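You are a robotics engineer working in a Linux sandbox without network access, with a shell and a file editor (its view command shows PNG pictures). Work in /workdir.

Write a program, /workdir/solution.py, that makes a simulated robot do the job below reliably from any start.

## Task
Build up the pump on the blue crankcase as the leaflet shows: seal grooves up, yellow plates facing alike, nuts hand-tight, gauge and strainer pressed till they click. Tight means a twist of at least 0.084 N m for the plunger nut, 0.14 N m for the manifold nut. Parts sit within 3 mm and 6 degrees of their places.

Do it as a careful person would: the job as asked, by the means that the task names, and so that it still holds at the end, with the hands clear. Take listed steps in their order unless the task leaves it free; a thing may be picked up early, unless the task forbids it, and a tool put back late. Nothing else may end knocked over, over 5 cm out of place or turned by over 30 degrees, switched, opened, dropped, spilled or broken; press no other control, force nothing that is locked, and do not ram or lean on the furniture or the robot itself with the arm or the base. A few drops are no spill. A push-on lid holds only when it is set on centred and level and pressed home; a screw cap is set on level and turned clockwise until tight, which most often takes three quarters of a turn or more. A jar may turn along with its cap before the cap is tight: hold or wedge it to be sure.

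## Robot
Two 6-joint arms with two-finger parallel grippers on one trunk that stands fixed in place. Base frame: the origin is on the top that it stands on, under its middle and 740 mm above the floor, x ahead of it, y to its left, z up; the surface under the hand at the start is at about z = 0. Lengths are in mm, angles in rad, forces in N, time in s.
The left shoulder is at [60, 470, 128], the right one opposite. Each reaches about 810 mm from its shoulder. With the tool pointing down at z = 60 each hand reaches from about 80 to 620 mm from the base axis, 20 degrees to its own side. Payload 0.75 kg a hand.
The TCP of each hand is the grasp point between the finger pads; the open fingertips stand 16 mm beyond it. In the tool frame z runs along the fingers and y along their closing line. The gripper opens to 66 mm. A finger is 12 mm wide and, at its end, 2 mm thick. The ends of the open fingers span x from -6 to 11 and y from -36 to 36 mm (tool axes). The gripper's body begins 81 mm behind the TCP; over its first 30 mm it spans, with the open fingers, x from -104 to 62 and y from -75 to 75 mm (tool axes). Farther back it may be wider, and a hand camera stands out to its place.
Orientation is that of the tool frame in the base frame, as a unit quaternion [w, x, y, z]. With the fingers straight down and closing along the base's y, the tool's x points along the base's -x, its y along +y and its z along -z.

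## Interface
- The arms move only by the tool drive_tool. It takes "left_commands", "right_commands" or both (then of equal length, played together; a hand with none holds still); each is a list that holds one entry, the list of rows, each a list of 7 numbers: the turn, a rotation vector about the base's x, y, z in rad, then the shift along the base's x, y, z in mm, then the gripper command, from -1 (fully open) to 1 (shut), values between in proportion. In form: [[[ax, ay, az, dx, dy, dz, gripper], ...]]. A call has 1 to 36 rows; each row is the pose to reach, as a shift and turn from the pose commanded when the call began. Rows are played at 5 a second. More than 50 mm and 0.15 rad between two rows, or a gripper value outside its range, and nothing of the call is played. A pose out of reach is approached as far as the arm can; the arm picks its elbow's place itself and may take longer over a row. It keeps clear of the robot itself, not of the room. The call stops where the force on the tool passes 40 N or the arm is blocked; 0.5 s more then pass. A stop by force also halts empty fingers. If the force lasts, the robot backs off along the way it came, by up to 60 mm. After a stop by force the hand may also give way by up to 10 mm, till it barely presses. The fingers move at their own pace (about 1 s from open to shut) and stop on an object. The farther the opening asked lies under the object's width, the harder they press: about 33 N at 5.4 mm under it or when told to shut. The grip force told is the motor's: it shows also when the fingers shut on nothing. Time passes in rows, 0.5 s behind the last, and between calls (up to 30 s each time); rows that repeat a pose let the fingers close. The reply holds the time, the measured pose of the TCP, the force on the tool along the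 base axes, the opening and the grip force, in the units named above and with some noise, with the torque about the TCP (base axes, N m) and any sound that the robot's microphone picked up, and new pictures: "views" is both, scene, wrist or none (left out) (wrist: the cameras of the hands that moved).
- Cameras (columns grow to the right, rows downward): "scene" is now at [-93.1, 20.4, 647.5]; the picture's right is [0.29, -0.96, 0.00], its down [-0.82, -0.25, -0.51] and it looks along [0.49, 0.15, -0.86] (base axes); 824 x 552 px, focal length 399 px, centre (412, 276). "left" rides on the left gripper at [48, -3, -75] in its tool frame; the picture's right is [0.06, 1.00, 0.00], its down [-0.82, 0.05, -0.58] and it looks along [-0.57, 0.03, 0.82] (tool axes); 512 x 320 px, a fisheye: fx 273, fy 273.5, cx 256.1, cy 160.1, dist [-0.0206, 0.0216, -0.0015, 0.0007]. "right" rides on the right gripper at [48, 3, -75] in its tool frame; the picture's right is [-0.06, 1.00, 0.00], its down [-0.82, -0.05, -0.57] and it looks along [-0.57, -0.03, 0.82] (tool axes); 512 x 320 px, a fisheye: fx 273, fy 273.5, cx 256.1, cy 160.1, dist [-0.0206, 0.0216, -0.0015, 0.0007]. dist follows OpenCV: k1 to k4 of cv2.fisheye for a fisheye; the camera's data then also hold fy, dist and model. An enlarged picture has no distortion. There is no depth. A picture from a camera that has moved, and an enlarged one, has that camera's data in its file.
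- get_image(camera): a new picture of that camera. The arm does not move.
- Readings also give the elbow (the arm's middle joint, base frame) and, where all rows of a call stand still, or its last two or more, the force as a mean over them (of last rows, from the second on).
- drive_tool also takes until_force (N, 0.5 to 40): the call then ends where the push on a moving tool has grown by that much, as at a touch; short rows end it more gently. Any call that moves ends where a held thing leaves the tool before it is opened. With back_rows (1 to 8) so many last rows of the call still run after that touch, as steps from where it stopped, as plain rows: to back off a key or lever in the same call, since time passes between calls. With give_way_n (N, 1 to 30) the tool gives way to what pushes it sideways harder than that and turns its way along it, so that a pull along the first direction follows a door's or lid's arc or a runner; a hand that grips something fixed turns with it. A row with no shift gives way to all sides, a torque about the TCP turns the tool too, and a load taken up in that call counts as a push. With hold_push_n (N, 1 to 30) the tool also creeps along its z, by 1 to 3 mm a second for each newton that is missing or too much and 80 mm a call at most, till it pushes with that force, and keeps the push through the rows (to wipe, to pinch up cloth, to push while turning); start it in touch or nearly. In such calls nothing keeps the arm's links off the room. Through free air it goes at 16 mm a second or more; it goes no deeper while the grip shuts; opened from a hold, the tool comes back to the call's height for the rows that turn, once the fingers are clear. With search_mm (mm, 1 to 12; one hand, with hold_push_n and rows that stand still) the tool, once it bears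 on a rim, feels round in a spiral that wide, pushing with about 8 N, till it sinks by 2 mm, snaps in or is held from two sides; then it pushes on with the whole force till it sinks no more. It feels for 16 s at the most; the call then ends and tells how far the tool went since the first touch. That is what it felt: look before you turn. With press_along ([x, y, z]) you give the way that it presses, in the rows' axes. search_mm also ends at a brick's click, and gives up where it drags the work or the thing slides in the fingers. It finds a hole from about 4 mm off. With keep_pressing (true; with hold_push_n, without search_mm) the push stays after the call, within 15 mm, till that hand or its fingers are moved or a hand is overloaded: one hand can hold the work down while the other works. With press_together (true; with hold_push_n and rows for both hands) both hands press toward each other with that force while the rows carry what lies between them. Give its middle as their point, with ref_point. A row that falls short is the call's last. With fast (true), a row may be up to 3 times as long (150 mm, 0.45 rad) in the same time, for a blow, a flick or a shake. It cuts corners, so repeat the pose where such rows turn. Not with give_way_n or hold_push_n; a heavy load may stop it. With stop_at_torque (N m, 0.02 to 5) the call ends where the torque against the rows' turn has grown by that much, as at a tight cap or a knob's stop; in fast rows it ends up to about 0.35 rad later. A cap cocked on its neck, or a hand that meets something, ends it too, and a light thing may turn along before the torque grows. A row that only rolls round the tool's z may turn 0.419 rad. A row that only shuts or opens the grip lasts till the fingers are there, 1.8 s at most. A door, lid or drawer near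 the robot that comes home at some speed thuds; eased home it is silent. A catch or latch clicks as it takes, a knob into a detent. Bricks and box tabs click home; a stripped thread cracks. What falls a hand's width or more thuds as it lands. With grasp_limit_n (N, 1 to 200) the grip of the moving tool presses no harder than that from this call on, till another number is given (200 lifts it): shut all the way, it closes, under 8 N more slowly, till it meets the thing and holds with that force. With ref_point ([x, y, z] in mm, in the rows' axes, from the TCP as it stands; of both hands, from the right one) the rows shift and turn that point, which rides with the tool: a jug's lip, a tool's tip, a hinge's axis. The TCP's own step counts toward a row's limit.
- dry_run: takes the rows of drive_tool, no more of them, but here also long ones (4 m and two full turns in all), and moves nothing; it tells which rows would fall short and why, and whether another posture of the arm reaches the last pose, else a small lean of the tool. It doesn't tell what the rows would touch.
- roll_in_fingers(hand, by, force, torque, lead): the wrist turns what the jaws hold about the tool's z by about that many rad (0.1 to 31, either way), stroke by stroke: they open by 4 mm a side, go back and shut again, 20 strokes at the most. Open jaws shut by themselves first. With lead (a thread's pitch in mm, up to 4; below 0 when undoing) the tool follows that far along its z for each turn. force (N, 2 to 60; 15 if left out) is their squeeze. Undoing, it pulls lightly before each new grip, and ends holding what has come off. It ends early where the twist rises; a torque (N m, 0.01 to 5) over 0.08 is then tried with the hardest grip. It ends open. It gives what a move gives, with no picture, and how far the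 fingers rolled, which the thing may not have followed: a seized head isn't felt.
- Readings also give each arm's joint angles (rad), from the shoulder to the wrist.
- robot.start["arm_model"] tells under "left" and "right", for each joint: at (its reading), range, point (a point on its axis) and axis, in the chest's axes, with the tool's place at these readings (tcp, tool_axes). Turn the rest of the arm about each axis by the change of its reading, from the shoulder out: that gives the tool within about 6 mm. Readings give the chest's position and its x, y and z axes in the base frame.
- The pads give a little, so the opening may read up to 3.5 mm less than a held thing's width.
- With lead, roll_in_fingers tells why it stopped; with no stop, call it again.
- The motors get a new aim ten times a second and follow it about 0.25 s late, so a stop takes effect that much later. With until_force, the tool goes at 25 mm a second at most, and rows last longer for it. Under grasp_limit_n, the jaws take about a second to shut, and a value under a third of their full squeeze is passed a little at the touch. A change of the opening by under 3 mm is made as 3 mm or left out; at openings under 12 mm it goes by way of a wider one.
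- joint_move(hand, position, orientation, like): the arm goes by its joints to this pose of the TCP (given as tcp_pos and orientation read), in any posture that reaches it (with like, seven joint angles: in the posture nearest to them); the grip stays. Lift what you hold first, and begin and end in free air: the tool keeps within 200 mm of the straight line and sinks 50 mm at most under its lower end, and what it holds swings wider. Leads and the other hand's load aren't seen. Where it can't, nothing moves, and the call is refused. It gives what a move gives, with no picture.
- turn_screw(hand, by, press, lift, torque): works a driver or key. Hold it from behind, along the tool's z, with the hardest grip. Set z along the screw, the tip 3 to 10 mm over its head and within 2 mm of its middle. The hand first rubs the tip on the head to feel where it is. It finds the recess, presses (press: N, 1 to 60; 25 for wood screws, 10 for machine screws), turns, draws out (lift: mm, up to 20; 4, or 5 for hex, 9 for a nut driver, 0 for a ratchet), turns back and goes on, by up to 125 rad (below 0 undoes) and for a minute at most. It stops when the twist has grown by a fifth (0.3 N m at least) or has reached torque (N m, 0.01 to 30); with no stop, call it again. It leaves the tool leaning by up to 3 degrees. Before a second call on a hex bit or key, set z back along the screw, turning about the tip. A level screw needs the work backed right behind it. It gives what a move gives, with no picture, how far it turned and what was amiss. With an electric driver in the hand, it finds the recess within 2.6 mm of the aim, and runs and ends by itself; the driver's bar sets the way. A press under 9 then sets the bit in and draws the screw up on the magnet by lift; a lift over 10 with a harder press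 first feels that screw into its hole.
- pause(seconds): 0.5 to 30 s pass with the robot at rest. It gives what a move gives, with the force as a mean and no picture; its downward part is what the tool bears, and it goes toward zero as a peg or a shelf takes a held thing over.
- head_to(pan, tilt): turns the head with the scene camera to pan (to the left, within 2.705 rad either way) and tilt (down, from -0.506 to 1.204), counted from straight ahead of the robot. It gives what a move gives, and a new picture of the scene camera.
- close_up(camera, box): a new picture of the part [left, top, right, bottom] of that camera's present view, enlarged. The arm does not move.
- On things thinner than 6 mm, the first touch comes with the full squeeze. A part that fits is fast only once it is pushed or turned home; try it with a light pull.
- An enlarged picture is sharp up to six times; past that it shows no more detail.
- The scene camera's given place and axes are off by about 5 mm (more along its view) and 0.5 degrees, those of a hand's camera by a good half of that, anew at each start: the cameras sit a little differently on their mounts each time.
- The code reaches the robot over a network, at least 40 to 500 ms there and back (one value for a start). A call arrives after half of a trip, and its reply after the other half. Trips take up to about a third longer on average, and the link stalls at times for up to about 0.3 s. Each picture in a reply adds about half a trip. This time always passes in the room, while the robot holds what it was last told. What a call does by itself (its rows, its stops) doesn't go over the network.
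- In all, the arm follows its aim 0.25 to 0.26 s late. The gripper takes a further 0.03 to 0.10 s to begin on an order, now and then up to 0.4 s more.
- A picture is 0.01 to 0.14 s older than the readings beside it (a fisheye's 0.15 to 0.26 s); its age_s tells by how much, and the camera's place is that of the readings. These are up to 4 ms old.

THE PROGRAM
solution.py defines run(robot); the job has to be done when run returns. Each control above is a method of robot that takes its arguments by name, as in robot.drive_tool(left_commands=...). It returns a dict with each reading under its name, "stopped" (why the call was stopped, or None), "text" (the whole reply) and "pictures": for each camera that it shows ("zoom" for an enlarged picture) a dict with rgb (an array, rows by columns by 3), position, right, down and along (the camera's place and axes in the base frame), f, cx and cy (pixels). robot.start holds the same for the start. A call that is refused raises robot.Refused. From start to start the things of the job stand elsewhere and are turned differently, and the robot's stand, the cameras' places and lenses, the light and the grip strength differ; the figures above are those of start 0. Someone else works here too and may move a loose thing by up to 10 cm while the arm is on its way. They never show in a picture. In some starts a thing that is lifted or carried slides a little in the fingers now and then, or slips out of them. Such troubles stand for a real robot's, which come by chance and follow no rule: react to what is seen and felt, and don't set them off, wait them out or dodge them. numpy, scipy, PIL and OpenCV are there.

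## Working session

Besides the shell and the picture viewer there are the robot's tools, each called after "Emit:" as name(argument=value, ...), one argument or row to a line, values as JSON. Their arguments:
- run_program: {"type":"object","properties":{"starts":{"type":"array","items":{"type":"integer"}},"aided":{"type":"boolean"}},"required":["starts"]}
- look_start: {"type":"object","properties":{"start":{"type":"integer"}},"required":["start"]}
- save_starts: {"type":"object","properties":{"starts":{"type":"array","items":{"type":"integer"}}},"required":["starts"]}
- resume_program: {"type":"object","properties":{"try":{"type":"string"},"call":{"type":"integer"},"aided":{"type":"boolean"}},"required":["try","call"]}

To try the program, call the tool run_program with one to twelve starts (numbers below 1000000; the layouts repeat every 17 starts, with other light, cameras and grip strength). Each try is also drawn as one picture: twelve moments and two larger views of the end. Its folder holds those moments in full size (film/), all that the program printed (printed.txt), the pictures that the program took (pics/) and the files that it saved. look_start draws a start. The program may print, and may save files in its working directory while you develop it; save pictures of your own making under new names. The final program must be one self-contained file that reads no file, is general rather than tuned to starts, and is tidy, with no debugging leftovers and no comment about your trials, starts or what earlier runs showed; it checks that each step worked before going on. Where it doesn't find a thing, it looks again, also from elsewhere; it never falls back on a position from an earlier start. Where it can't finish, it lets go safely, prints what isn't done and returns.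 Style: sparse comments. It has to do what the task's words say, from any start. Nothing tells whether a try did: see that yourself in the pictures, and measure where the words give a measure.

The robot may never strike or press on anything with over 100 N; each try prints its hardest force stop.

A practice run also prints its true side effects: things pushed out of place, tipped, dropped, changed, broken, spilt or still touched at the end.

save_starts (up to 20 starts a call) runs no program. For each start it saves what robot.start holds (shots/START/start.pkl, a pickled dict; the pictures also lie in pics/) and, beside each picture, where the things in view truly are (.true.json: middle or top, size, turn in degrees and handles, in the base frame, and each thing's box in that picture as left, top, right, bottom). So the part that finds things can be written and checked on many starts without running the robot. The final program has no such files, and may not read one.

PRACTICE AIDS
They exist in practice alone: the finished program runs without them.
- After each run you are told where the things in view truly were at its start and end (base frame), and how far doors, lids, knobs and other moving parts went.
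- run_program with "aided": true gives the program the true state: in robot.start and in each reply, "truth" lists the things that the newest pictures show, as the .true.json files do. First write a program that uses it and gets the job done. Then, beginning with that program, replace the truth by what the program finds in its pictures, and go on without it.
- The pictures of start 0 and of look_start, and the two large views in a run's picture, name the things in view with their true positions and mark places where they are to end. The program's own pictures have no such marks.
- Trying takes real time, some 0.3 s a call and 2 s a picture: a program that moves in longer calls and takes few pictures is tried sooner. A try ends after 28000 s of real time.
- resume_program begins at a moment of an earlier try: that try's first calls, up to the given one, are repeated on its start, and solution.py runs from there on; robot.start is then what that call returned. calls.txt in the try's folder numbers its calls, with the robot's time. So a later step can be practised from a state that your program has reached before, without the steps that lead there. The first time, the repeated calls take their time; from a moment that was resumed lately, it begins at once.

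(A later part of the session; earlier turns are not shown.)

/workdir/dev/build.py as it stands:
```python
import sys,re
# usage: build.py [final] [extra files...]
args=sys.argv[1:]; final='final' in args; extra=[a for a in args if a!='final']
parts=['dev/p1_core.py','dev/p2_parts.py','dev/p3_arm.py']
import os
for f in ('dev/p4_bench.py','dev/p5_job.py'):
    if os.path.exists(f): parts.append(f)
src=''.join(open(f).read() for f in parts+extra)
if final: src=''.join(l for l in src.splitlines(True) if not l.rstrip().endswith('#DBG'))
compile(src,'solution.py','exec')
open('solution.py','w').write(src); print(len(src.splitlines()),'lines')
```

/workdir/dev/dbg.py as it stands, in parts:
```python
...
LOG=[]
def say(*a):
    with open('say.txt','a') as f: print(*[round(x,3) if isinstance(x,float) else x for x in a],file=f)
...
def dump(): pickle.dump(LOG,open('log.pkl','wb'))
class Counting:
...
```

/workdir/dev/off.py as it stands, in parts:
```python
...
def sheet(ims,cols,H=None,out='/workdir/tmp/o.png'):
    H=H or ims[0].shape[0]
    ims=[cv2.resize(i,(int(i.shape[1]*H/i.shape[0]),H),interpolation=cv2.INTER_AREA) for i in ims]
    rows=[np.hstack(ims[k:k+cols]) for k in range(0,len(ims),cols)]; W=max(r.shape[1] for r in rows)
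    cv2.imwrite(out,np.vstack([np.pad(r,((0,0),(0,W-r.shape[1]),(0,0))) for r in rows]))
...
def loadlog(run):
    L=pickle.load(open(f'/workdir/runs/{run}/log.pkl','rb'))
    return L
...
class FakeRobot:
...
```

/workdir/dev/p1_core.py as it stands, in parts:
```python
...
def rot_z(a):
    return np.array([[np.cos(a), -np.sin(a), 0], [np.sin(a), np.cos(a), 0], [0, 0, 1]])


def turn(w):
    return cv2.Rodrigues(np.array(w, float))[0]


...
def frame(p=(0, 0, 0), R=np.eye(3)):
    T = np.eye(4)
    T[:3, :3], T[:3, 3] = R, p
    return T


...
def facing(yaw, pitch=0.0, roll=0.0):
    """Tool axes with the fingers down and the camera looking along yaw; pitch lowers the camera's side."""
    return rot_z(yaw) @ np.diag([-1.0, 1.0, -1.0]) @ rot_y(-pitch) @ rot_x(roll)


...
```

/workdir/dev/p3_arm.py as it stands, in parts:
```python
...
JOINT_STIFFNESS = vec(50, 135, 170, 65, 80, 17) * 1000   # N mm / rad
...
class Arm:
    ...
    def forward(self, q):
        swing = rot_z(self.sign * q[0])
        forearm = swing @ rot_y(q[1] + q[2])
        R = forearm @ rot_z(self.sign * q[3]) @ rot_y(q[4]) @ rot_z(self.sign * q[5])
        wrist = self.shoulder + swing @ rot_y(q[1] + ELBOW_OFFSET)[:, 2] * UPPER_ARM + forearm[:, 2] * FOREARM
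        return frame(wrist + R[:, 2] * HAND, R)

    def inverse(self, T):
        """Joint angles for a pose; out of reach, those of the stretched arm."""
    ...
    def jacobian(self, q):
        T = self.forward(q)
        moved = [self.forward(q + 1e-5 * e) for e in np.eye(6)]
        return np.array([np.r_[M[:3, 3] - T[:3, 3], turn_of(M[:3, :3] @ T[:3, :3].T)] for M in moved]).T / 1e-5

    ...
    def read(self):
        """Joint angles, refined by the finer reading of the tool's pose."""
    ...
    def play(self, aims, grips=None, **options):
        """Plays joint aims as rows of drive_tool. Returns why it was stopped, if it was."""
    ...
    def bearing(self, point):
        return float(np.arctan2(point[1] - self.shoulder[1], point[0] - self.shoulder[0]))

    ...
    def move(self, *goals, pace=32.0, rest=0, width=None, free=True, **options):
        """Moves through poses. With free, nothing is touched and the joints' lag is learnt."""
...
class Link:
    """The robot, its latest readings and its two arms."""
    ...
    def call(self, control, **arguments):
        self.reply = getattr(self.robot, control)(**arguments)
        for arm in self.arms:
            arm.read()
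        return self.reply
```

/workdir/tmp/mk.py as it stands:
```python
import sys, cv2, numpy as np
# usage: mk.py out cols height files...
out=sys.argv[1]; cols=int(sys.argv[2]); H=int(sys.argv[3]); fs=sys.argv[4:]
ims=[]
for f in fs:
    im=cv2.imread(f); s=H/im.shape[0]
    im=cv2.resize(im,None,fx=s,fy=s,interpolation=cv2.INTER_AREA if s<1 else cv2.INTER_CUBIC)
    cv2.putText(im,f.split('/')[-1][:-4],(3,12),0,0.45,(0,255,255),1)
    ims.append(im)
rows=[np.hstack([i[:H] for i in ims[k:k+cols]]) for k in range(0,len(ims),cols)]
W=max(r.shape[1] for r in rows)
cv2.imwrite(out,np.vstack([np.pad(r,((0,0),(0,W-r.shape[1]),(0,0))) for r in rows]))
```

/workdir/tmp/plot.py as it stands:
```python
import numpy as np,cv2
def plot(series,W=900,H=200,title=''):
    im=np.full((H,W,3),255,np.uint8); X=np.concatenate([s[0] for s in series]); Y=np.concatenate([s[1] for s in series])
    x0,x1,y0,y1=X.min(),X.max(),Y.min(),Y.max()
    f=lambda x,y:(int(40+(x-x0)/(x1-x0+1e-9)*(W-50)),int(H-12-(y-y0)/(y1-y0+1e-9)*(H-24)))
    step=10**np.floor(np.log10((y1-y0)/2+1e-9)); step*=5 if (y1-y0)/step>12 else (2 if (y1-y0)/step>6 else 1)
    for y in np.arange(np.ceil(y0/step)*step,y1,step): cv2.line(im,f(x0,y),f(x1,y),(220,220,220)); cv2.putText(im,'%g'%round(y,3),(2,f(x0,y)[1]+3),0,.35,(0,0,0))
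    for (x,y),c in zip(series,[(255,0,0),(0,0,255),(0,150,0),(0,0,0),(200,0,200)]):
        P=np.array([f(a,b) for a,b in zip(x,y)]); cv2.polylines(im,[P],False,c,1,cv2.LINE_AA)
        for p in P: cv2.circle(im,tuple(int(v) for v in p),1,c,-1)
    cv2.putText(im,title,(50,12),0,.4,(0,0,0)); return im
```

Emit:
run_program(
  starts=[0,1],
)

```text
start 0: the program crashed; ended at 142 s after 138 calls; force stops 0; side effects: none; picture: runs/018_start0/film.png
truly, at the start (base frame, mm): oil seal middle [114.0, 195.0, 4.0], turned 106.0 degrees; ceramic plunger middle [358.0, 158.0, 15.0], turned -38.0 degrees; seal housing middle [74.0, 136.0, 6.0], turned 48.0 degrees; water seal middle [320.0, -45.0, 5.0], turned -178.0 degrees; oil seal middle [118.0, 340.0, 4.0], turned 164.0 degrees; ceramic plunger middle [278.0, 363.0, 15.0], turned -100.0 degrees; seal housing middle [430.0, 104.0, 6.0], turned -146.0 degrees; water seal middle [182.0, 28.0, 5.0], turned -80.0 degrees; oil seal middle [363.0, 287.0, 4.0], turned -81.0 degrees; ceramic plunger middle [422.0, 183.0, 15.0], turned 82.0 degrees; seal housing middle [294.0, -183.0, 6.0], turned 66.0 degrees; water seal middle [344.0, -103.0, 5.0], turned -30.0 degrees; pump manifold middle [453.0, -75.0, 26.0], turned 100.0 degrees; plunger nut middle [475.0, 198.0, 6.0], turned 56.0 degrees; plunger nut middle [484.0, 466.0, 6.0], turned 72.0 degrees; plunger nut middle [317.0, 377.0, 6.0], turned -56.0 degrees
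truly, at the end (base frame, mm): oil seal middle [114.0, 195.0, 4.0], turned 106.0 degrees; ceramic plunger middle [358.0, 158.0, 15.0], turned -38.0 degrees; seal housing middle [74.0, 136.0, 6.0], turned 48.0 degrees; water seal middle [320.0, -45.0, 5.0], turned -178.0 degrees; oil seal middle [118.0, 340.0, 4.0], turned 164.0 degrees; ceramic plunger middle [278.0, 363.0, 15.0], turned -100.0 degrees; seal housing middle [430.0, 104.0, 6.0], turned -146.0 degrees; water seal middle [182.0, 28.0, 5.0], turned -80.0 degrees; oil seal middle [363.0, 287.0, 4.0], turned -81.0 degrees; ceramic plunger middle [422.0, 183.0, 15.0], turned 82.0 degrees; seal housing middle [294.0, -183.0, 6.0], turned 66.0 degrees; water seal middle [344.0, -103.0, 5.0], turned -30.0 degrees; pump manifold middle [453.0, -75.0, 26.0], turned 100.0 degrees; plunger nut middle [475.0, 198.0, 6.0], turned 56.0 degrees; plunger nut middle [484.0, 466.0, 6.0], turned 72.0 degrees; plunger nut middle [317.0, 377.0, 6.0], turned -56.0 degrees
Traceback (most recent call last):
  File "solution.py", line 1118, in run
    try: go(Counting(robot))
         ~~^^^^^^^^^^^^^^^^^
  File "solution.py", line 1138, in go
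    for k in (5,-5,5,-5): to(S*k,1); wait(2,.5)
                          ~~^^^^^^^
  File "solution.py", line 1126, in to
    a=L.aim.copy(); L.play([a+(base+d-a)*(k+1)/rows for k in range(rows)],give_way_n=30); rec(tag)
                    ~~~~~~^^^^^^^^^^^^^^^^^^^^^^^^^^^^^^^^^^^^^^^^^^^^^^^^^^^^^^^^^^^^^^
  File "solution.py", line 635, in play
    self.link.call("drive_tool", **{f"{self.name}_commands": [rows]}, views="none", **options)
    ~~~~~~~~~~~~~~^^^^^^^^^^^^^^^^^^^^^^^^^^^^^^^^^^^^^^^^^^^^^^^^^^^^^^^^^^^^^^^^^^^^^^^^^^^^
  File "solution.py", line 726, in call
    self.reply = getattr(self.robot, control)(**arguments)
                 ~~~~~~~~~~~~~~~~~~~~~~~~~~~~^^^^^^^^^^^^^
  File "solution.py", line 1090, in g
    s.n+=1; r=f(**kw)
              ~^^^^^^
Refused: row 1 steps farther than a row can; nothing moved

start 1: the program crashed; ended at 152 s after 138 calls; force stops 0; side effects: none; picture: runs/018_start1/film.png
truly, at the start (base frame, mm): oil seal middle [374.0, 410.0, 4.0], turned -12.0 degrees; ceramic plunger middle [204.0, -42.0, 15.0], turned -174.0 degrees; seal housing middle [173.0, -210.0, 6.0], turned -137.0 degrees; water seal middle [154.0, -74.0, 5.0], turned 175.0 degrees; oil seal middle [407.0, 74.0, 4.0], turned -79.0 degrees; ceramic plunger middle [357.0, 183.0, 15.0], turned -65.0 degrees; seal housing middle [328.0, -107.0, 6.0], turned 48.0 degrees; water seal middle [326.0, -171.0, 5.0], turned -33.0 degrees; oil seal middle [174.0, 299.0, 4.0], turned -171.0 degrees; ceramic plunger middle [148.0, 42.0, 15.0], turned -174.0 degrees; seal housing middle [233.0, -222.0, 6.0], turned 49.0 degrees; water seal middle [391.0, -140.0, 5.0], turned 160.0 degrees; pump manifold middle [456.0, -106.0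, 26.0], turned -91.0 degrees; plunger nut middle [408.0, -11.0, 6.0], turned 164.0 degrees; plunger nut middle [189.0, 55.0, 6.0], turned 78.0 degrees; plunger nut middle [133.0, 204.0, 6.0], turned -84.0 degrees
truly, at the end (base frame, mm): oil seal middle [374.0, 410.0, 4.0], turned -12.0 degrees; ceramic plunger middle [204.0, -42.0, 15.0], turned -174.0 degrees; seal housing middle [173.0, -210.0, 6.0], turned -137.0 degrees; water seal middle [154.0, -74.0, 5.0], turned 175.0 degrees; oil seal middle [407.0, 74.0, 4.0], turned -79.0 degrees; ceramic plunger middle [357.0, 183.0, 15.0], turned -65.0 degrees; seal housing middle [328.0, -107.0, 6.0], turned 48.0 degrees; water seal middle [326.0, -171.0, 5.0], turned -33.0 degrees; oil seal middle [174.0, 299.0, 4.0], turned -171.0 degrees; ceramic plunger middle [148.0, 42.0, 15.0], turned -174.0 degrees; seal housing middle [233.0, -222.0, 6.0], turned 49.0 degrees; water seal middle [391.0, -140.0, 5.0], turned 160.0 degrees; pump manifold middle [456.0, -106.0, 26.0], turned -91.0 degrees; plunger nut middle [408.0, -11.0, 6.0], turned 164.0 degrees; plunger nut middle [189.0, 55.0, 6.0], turned 78.0 degrees; plunger nut middle [133.0, 204.0, 6.0], turned -84.0 degrees
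Traceback (most recent call last):
  File "solution.py", line 1118, in run
    try: go(Counting(robot))
         ~~^^^^^^^^^^^^^^^^^
  File "solution.py", line 1138, in go
    for k in (5,-5,5,-5): to(S*k,1); wait(2,.5)
                          ~~^^^^^^^
  File "solution.py", line 1126, in to
    a=L.aim.copy(); L.play([a+(base+d-a)*(k+1)/rows for k in range(rows)],give_way_n=30); rec(tag)
                    ~~~~~~^^^^^^^^^^^^^^^^^^^^^^^^^^^^^^^^^^^^^^^^^^^^^^^^^^^^^^^^^^^^^^
  File "solution.py", line 635, in play
    self.link.call("drive_tool", **{f"{self.name}_commands": [rows]}, views="none", **options)
    ~~~~~~~~~~~~~~^^^^^^^^^^^^^^^^^^^^^^^^^^^^^^^^^^^^^^^^^^^^^^^^^^^^^^^^^^^^^^^^^^^^^^^^^^^^
  File "solution.py", line 726, in call
    self.reply = getattr(self.robot, control)(**arguments)
                 ~~~~~~~~~~~~~~~~~~~~~~~~~~~~^^^^^^^^^^^^^
  File "solution.py", line 1090, in g
    s.n+=1; r=f(**kw)
              ~^^^^^^
Refused: row 1 steps farther than a row can; nothing moved
```

```bash
cd /workdir && grep -v "right_\|chest\|head" runs/018_start0/say.txt | tail -24; cat > tmp/a.py <<'EOF'
exec(open('dev/off.py').read()); exec(open('tmp/plot.py').read())
ims=[]
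Ls=[loadlog('018_start%d'%s)[:-2] for s in (0,1)]
for j in range(6):
  for L in Ls:
    t=np.array([l['t'] for l in L]); A=np.array([l['aim'] for l in L])*1e3; Q=np.array([l['q'] for l in L])*1e3
    ims.append(plot([(t,A[:,j]-A[0,j]),(t,Q[:,j]-A[0,j]),(t,Q[:,j]-A[:,j])],title='j%d'%j))
sheet(ims,2)
EOF
python tmp/a.py
```

```text
grep: runs/018_start0/say.txt: No such file or directory
```

View /workdir/tmp/o.png

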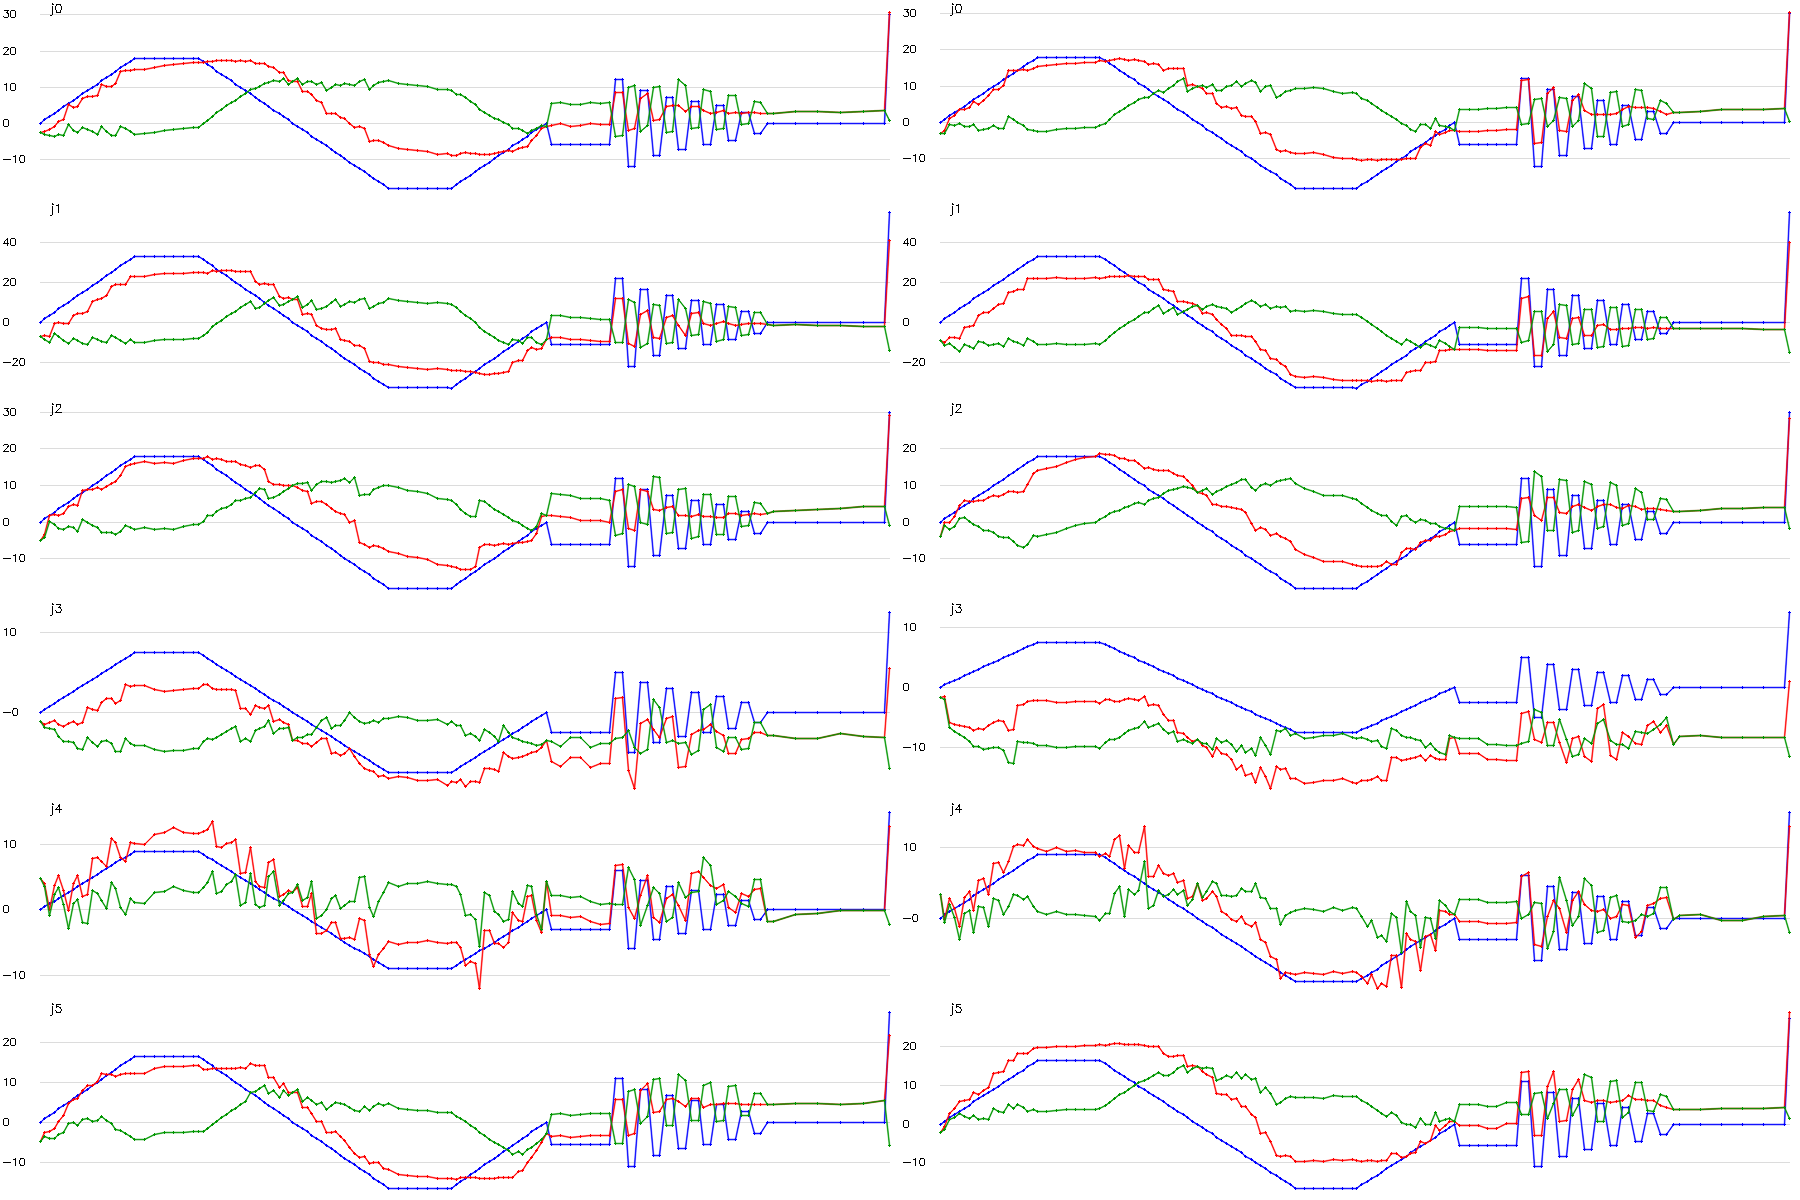

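```bash
cd /workdir && cat > dev/x4.py <<'EOF'

def run(robot):
    try: go(Counting(robot))
    finally: dump()
def go(robot):
    link=Link(robot); L,R=link.arms
    L.move(frame((275,200,200),facing(0)),rest=2); L.play([L.q.copy()]); C=np.zeros(6)
    def rec(tag): LOG.append(dict(tag=tag,t=link.reply['time'],q=L.q.copy(),f=link.reply['left_wrist_force'],m=link.reply['left_wrist_torque'],c=C.copy()))
    def rows(rs,tag,**kw):
        link.call('drive_tool',left_commands=[[[*map(float,r),-1] for r in rs]],views='none',**kw); C[:]+=rs[-1]; rec(tag)
    G=dict(give_way_n=30)
    for k in range(12): rows([[0,0,0,0,0,2*(-1)**k]],'alt',**G)
    for k in range(24): rows([[0,0,0,0,0,-.6]],'down',**G)
    for k in range(24): rows([[0,0,0,0,0,.6]],'up',**G)
    for k in range(24): rows([[0,0,0,.37,-.47,0]],'out',**G)
    for k in range(24): rows([[0,0,0,-.37,.47,0]],'in',**G)
    for k in range(12): rows([[.002*(-1)**k,0,0,0,0,2*(-1)**k]],'altrot',**G)
    for k in range(12): rows([[0,0,0,0,0,2*(-1)**k]],'alt',**G)
    for k in range(24): rows([[0,0,0,0,0,-.6]],'plain down')
    for k in range(12): rows([[0,0,0,0,0,2*(-1)**k]],'alt',**G)
    say(link.reply['text'])
EOF
python dev/build.py dev/dbg.py dev/x4.py
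```

```text
1136 lines
```

Emit:
run_program(
  starts=[0],
)

```text
start 0: the program ran to its end; ended at 132 s after 170 calls; force stops 0; side effects: none; picture: runs/019_start0/film.png
truly, at the start (base frame, mm): oil seal middle [114.0, 195.0, 4.0], turned 106.0 degrees; ceramic plunger middle [358.0, 158.0, 15.0], turned -38.0 degrees; seal housing middle [74.0, 136.0, 6.0], turned 48.0 degrees; water seal middle [320.0, -45.0, 5.0], turned -178.0 degrees; oil seal middle [118.0, 340.0, 4.0], turned 164.0 degrees; ceramic plunger middle [278.0, 363.0, 15.0], turned -100.0 degrees; seal housing middle [430.0, 104.0, 6.0], turned -146.0 degrees; water seal middle [182.0, 28.0, 5.0], turned -80.0 degrees; oil seal middle [363.0, 287.0, 4.0], turned -81.0 degrees; ceramic plunger middle [422.0, 183.0, 15.0], turned 82.0 degrees; seal housing middle [294.0, -183.0, 6.0], turned 66.0 degrees; water seal middle [344.0, -103.0, 5.0], turned -30.0 degrees; pump manifold middle [453.0, -75.0, 26.0], turned 100.0 degrees; plunger nut middle [475.0, 198.0, 6.0], turned 56.0 degrees; plunger nut middle [484.0, 466.0, 6.0], turned 72.0 degrees; plunger nut middle [317.0, 377.0, 6.0], turned -56.0 degrees
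truly, at the end (base frame, mm): oil seal middle [114.0, 195.0, 4.0], turned 106.0 degrees; ceramic plunger middle [358.0, 158.0, 15.0], turned -38.0 degrees; seal housing middle [74.0, 136.0, 6.0], turned 48.0 degrees; water seal middle [320.0, -45.0, 5.0], turned -178.0 degrees; oil seal middle [118.0, 340.0, 4.0], turned 164.0 degrees; ceramic plunger middle [278.0, 363.0, 15.0], turned -100.0 degrees; seal housing middle [430.0, 104.0, 6.0], turned -146.0 degrees; water seal middle [182.0, 28.0, 5.0], turned -80.0 degrees; oil seal middle [363.0, 287.0, 4.0], turned -81.0 degrees; ceramic plunger middle [422.0, 183.0, 15.0], turned 82.0 degrees; seal housing middle [294.0, -183.0, 6.0], turned 66.0 degrees; water seal middle [344.0, -103.0, 5.0], turned -30.0 degrees; pump manifold middle [453.0, -75.0, 26.0], turned 100.0 degrees; plunger nut middle [475.0, 198.0, 6.0], turned 56.0 degrees; plunger nut middle [484.0, 466.0, 6.0], turned 72.0 degrees; plunger nut middle [317.0, 377.0, 6.0], turned -56.0 degrees
```

```bash
cd /workdir && grep -v "right_\|chest\|head" runs/019_start0/say.txt; cat > tmp/a.py <<'EOF'
exec(open('dev/off.py').read()); exec(open('tmp/plot.py').read())
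ims=[]
L=loadlog('019_start0'); arm=Link(FakeRobot()).arms[0]
t=np.arange(len(L)); Q=np.array([l['q'] for l in L]); T0=arm.forward(Q[1])
A=np.array([arm.inverse(frame(T0[:3,3]+l['c'][3:],turn(l['c'][:3])@T0[:3,:3])) for l in L])
B=rot_z(arm.bearing((275,200)))
D=np.array([(arm.forward(q)[:3,3]-arm.forward(a)[:3,3])@B for q,a in zip(Q,A)]); F=np.array([l['f'] for l in L])@B
for j in range(6):
    ims.append(plot([(t,1e3*(A[:,j]-A[0,j])),(t,1e3*(Q[:,j]-A[0,j]))],title='j%d'%j,H=160)); ims.append(plot([(t,np.c_[D,F][:,j])],title=['rad','tan','z','Fr','Ft','Fz'][j],H=160))
sheet(ims,2)
print([(i,l['tag'],l['t']) for i,l in enumerate(L) if i==0 or l['tag']!=L[i-1]['tag']])
EOF
python tmp/a.py
```

```text
time: 132.0
left_tcp_pos: [273.9, 200.3, 186.0]
left_orientation: [0.003, -0.001, 1.0, 0.007]
left_wrist_force: [2.3, -2.5, 3.1]
left_wrist_torque: [0.11, 0.08, 0.0]
left_gripper_width: 66.1
left_gripper_force: 0.2
left_joint angles: [0.908, -0.035, 0.0, 1.754, -0.01, 1.431, 0.909]
left_elbow: [90.0, 431.0, 429.9]
left joints allow a turn about the tool's z of: [3.84, -2.094]
[(0, 'alt', 5.1), (12, 'down', 14.2), (36, 'up', 32.4), (60, 'out', 50.6), (84, 'in', 68.9), (108, 'altrot', 87.2), (120, 'alt', 96.3), (132, 'plain down', 105.4), (156, 'alt', 123.8)]
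```

View /workdir/tmp/o.png

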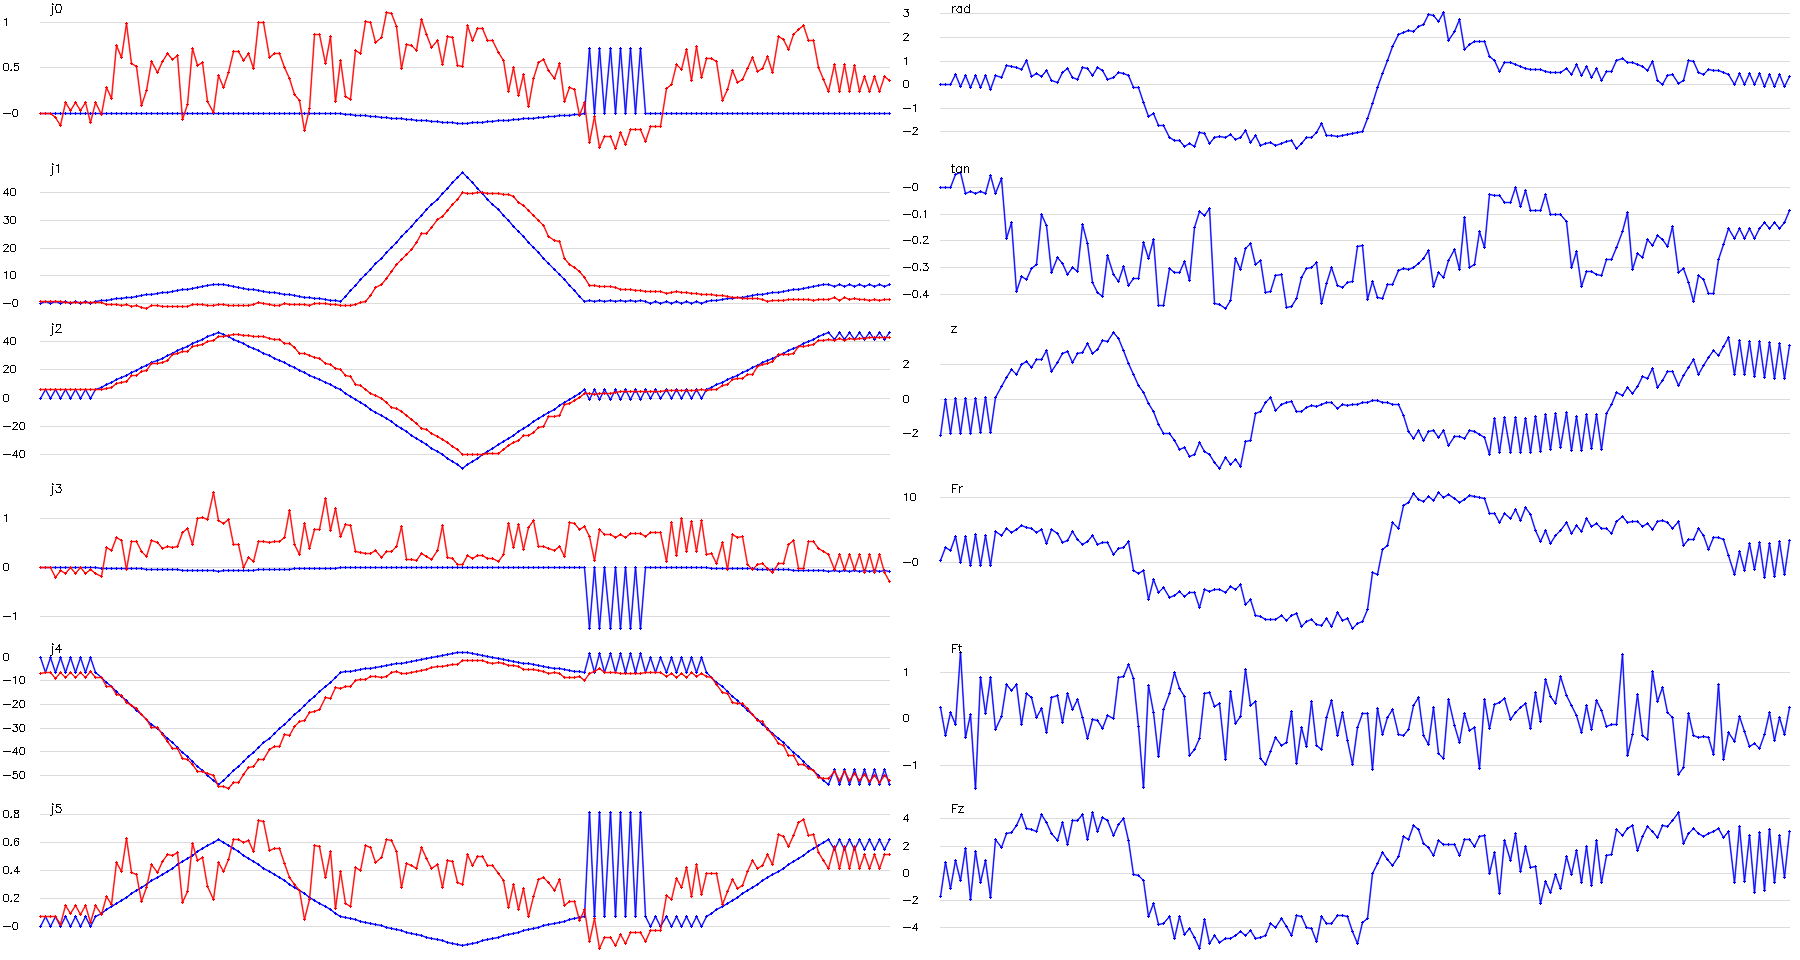

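```bash
cd /workdir && cat > dev/x4.py <<'EOF'

def run(robot):
    try: go(Counting(robot))
    finally: dump()
def go(robot):
    link=Link(robot); L,R=link.arms
    L.move(frame((275,200,200),facing(0)),rest=2); L.play([L.q.copy()]); C=np.zeros(6)
    def rec(tag): LOG.append(dict(tag=tag,t=link.reply['time'],q=L.q.copy(),f=link.reply['left_wrist_force'],m=link.reply['left_wrist_torque'],c=C.copy(),mf=link.reply.get('left_mean force')))
    def rows(rs,tag,**kw):
        link.call('drive_tool',left_commands=[[[*map(float,r),-1] for r in rs]],views='none',**kw); C[:]+=rs[-1]; rec(tag)
    G=dict(give_way_n=30)
    def alt(r,tag,n=1,rest=4,**kw):
        for k in range(14): rows([np.array(r)*(-1)**k*(i+1)/n for i in range(n)]+[np.array(r)*(-1)**k]*rest,tag,**kw)
    alt([0,0,0,0,0,.5],'plain z')
    alt([0,0,0,0,0,.5],'give z',**G)
    alt([0,0,0,0,0,.5],'give z norest',rest=0,**G)
    alt([.0002,0,0,0,0,.5],'give z tiny rot',**G)
    alt([.001,0,0,0,0,.5],'give z rot1',**G)
    alt([.003,0,0,0,0,.5],'give z rot3',**G)
    alt([.003,0,0,0,0,.5],'give z rot3 n10',n=10,**G)
    alt([.003,0,0,0,0,0],'give rot3',**G)
    alt([0,0,.003,0,0,.5],'give z roll3',**G)
    alt([0,0,0,.3,.3,.5],'give xyz',**G)
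    alt([0,0,0,0,0,.5],'give z until',until_force=30,**G)
    alt([0,0,0,0,0,.5],'plain z')
    say(link.reply['text'])
EOF
python dev/build.py dev/dbg.py dev/x4.py
```

```text
1141 lines
```

Emit:
run_program(
  starts=[0],
)

```text
start 0: the program ran to its end; ended at 280 s after 170 calls; force stops 0; side effects: none; picture: runs/020_start0/film.png
truly, at the start (base frame, mm): oil seal middle [114.0, 195.0, 4.0], turned 106.0 degrees; ceramic plunger middle [358.0, 158.0, 15.0], turned -38.0 degrees; seal housing middle [74.0, 136.0, 6.0], turned 48.0 degrees; water seal middle [320.0, -45.0, 5.0], turned -178.0 degrees; oil seal middle [118.0, 340.0, 4.0], turned 164.0 degrees; ceramic plunger middle [278.0, 363.0, 15.0], turned -100.0 degrees; seal housing middle [430.0, 104.0, 6.0], turned -146.0 degrees; water seal middle [182.0, 28.0, 5.0], turned -80.0 degrees; oil seal middle [363.0, 287.0, 4.0], turned -81.0 degrees; ceramic plunger middle [422.0, 183.0, 15.0], turned 82.0 degrees; seal housing middle [294.0, -183.0, 6.0], turned 66.0 degrees; water seal middle [344.0, -103.0, 5.0], turned -30.0 degrees; pump manifold middle [453.0, -75.0, 26.0], turned 100.0 degrees; plunger nut middle [475.0, 198.0, 6.0], turned 56.0 degrees; plunger nut middle [484.0, 466.0, 6.0], turned 72.0 degrees; plunger nut middle [317.0, 377.0, 6.0], turned -56.0 degrees
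truly, at the end (base frame, mm): oil seal middle [114.0, 195.0, 4.0], turned 106.0 degrees; ceramic plunger middle [358.0, 158.0, 15.0], turned -38.0 degrees; seal housing middle [74.0, 136.0, 6.0], turned 48.0 degrees; water seal middle [320.0, -45.0, 5.0], turned -178.0 degrees; oil seal middle [118.0, 340.0, 4.0], turned 164.0 degrees; ceramic plunger middle [278.0, 363.0, 15.0], turned -100.0 degrees; seal housing middle [430.0, 104.0, 6.0], turned -146.0 degrees; water seal middle [182.0, 28.0, 5.0], turned -80.0 degrees; oil seal middle [363.0, 287.0, 4.0], turned -81.0 degrees; ceramic plunger middle [422.0, 183.0, 15.0], turned 82.0 degrees; seal housing middle [294.0, -183.0, 6.0], turned 66.0 degrees; water seal middle [344.0, -103.0, 5.0], turned -30.0 degrees; pump manifold middle [453.0, -75.0, 26.0], turned 100.0 degrees; plunger nut middle [475.0, 198.0, 6.0], turned 56.0 degrees; plunger nut middle [484.0, 466.0, 6.0], turned 72.0 degrees; plunger nut middle [317.0, 377.0, 6.0], turned -56.0 degrees
```

```bash
cd /workdir && cat > tmp/a.py <<'EOF'
exec(open('dev/off.py').read()); exec(open('tmp/plot.py').read())
ims=[]
L=loadlog('020_start0'); arm=Link(FakeRobot()).arms[0]
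t=np.arange(len(L)); Q=np.array([l['q'] for l in L]); T0=arm.forward(Q[1])
B=rot_z(arm.bearing((275,200)))
F=np.array([l['mf'] or l['f'] for l in L])@B;M=np.array([l['m'] for l in L])@B
for k in range(0,len(L),14):
    s=slice(k+2,k+14); print('%-18s'%L[k]['tag'],'F noise',np.diff(F[s][::2],axis=0).std(0)*.5+np.diff(F[s][1::2],axis=0).std(0)*.5,'q',1e3*np.diff(Q[s][::2],axis=0).std(0),'dt',round(L[k+3]['t']-L[k+2]['t'],2))
EOF
python tmp/a.py
```

```text
plain z            F noise [1.42 0.32 0.97] q [0.16 0.33 0.35 0.22 0.26 0.39] dt 1.6
give z             F noise [1.39 0.4  0.78] q [0.1  0.06 0.24 0.11 0.05 0.44] dt 1.5
give z norest      F noise [1.63 0.82 0.78] q [0.21 0.13 0.11 0.35 0.35 0.13] dt 0.8
give z tiny rot    F noise [0.76 0.49 0.36] q [0.11 0.28 0.29 0.05 0.36 0.05] dt 1.6
give z rot1        F noise [2.48 0.5  1.38] q [0.12 0.05 0.17 0.05 0.03 0.06] dt 1.6
give z rot3        F noise [0.99 0.4  0.79] q [0.08 0.14 0.3  0.04 0.2  0.04] dt 1.5
give z rot3 n10    F noise [2.38 0.42 1.32] q [0.23 0.26 0.43 0.06 0.35 0.48] dt 3.3
give rot3          F noise [0.17 0.22 0.28] q [0.02 0.15 0.19 0.01 0.24 0.01] dt 1.5
give z roll3       F noise [0.29 0.17 0.27] q [0.07 0.07 0.1  0.03 0.06 0.03] dt 1.6
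give xyz           F noise [0.2  0.26 0.2 ] q [0.13 0.09 0.24 0.08 0.26 0.46] dt 1.6
give z until       F noise [1.57 0.35 0.98] q [0.11 0.05 0.2  0.05 0.04 0.05] dt 1.5
plain z            F noise [1.92 0.3  1.49] q [0.21 0.2  0.36 0.25 1.78 0.11] dt 1.6
```

```bash
cd /workdir
cat > tmp/a.py <<'EOF'
exec(open('dev/off.py').read()); exec(open('tmp/plot.py').read())
ims=[]
Ls=[loadlog('018_start%d'%s)[:-3] for s in (0,1)]; arm=Link(FakeRobot()).arms[0]
for j in range(6):
  for L in Ls:
    t=np.arange(len(L)); A=np.array([l['aim'] for l in L]); Q=np.array([l['q'] for l in L])
    tau=np.array([arm.jacobian(l['q']).T@np.r_[l['f'],np.array(l['m'])*1000] for l in L])
    D=(Q-A)[:,j]; k=np.polyfit(D,tau[:,j],1); print(j,k[0]/1000,k[1]/1000,(tau[:,j]-np.polyval(k,D)).std()/JOINT_STIFFNESS[j]*1000)
    ims.append(plot([(t,1e3*(D-D.mean())),(t,1e3*tau[:,j]/JOINT_STIFFNESS[j])],title='j%d'%j,H=170))
sheet(ims,2)
EOF
python tmp/a.py
```

```text
0 48.17470846803944 -0.21711242672268327 3.3923526884092654
0 36.40064861807597 -0.1708180968533768 3.3766118989270897
1 116.79392125492024 0.26255903620696847 2.22871651629847
1 131.9529308315616 0.5582891534676756 2.2540211045440617
2 119.09019131828049 -0.44823510787231946 4.287867613782527
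2 166.19722648071485 -0.5670370930334595 4.116252715832346
3 138.57759530018228 0.38713867758139703 3.1719920694351478
3 30.32233104578758 0.250689501806237 3.458052757978515
4 62.2785382713317 -0.273302762070728 4.397987804235323
4 37.3413979617475 -0.14778918737550883 3.7221725036548774
5 17.439053384063893 -0.033455000433606934 4.216963319802449
5 16.241145990470482 -0.10405572868977712 2.9900287980251146
```

View /workdir/tmp/o.png

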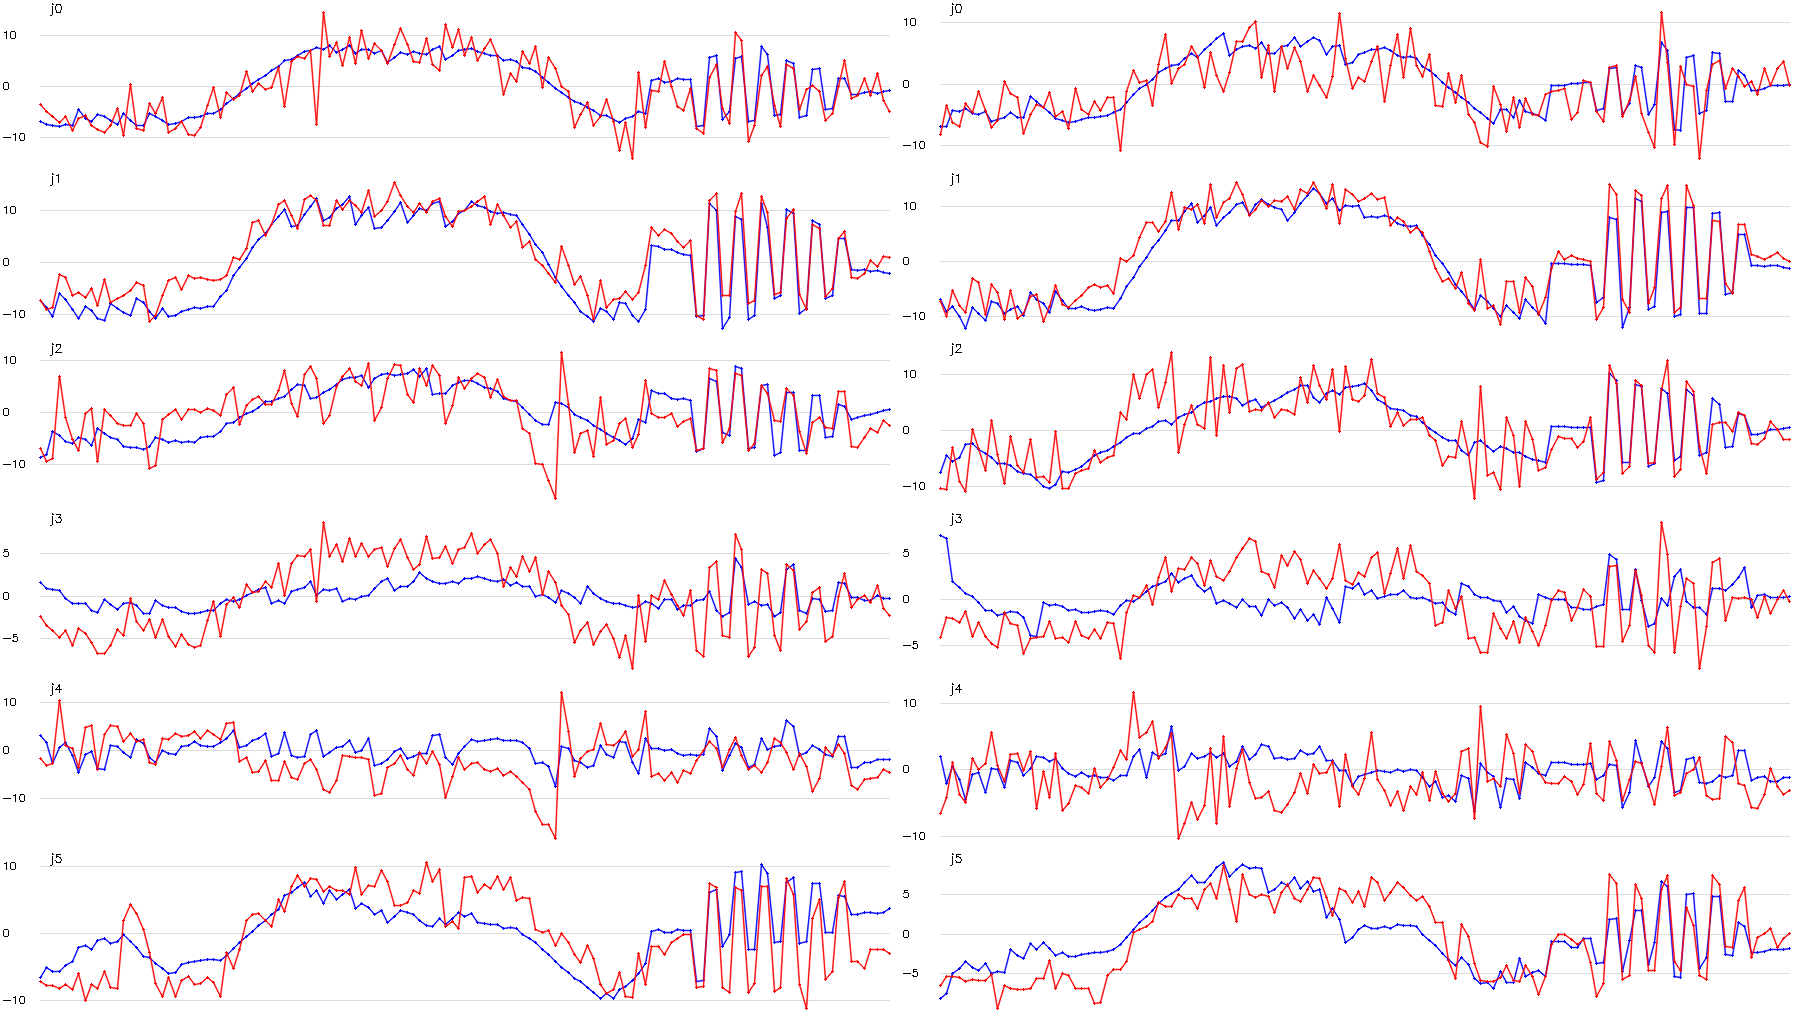

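```bash
cd /workdir && ls tmp | head -60; ls runs/002_start0 runs/002_start0/pics | head -40; python -c "
import json;print(json.load(open('shots/0/pics/000_scene.true.json'))['things'][:2])"
```

```text
a.py
a1.py
a4.py
a5.py
ba1.pkl
ba1.py
ba2.py
ba3.py
ba4.py
ba5.py
c1.py
c2.py
g1.py
h1.py
k2.pkl
k2.py
kin1.py
m0.png
m1.png
m2.png
m3.png
m4.png
mk.py
mont.py
o.png
o2.png
plot.py
rz.pkl
rz.py
w1.py
runs/002_start0:
a.png
b.png
c.png
calls.txt
d.png
e.png
f.png
film
film.png
g.png
h.png
i.png
j.png
k.png
l.png
pics
printed.txt
solution.py

runs/002_start0/pics:
000_left.json
000_left.png
000_right.json
000_right.png
000_scene.json
000_scene.png
001_scene.json
001_scene.png
002_zoom.json
002_zoom.png
003_zoom.json
003_zoom.png
004_zoom.json
004_zoom.png
005_zoom.json
005_zoom.png
006_zoom.json
006_zoom.png
007_zoom.json
[{'name': 'oil seal', 'centre': [114.0, 195.0, 4.0], 'size': [24.0, 24.0, 9.0], 'yaw': 106.0, 'tilt': 0, 'foot_top_z': [0.0, 9.0], 'box': [338, 329, 353, 343]}, {'name': 'ceramic plunger', 'centre': [358.0, 158.0, 15.0], 'size': [16.0, 16.0, 30.0], 'yaw': -38.0, 'tilt': 0, 'foot_top_z': [0.0, 30.0], 'box': [403, 222, 411, 235]}]
```

```bash
cd /workdir && python tmp/mk.py tmp/o.png 3 420 runs/002_start0/{a,b,c,d,e,f}.png; python - <<'EOF'
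import json,collections
c=collections.Counter()
for s in range(17):
    for t in json.load(open(f'shots/{s}/pics/000_scene.true.json'))['things']: c[t['name'],t['tilt']]+=1
print(c)
EOF
```

```text
Counter({('oil seal', 0): 51, ('ceramic plunger', 0): 51, ('seal housing', 0): 51, ('water seal', 0): 51, ('plunger nut', 0): 51, ('pump manifold', 0): 17})
```

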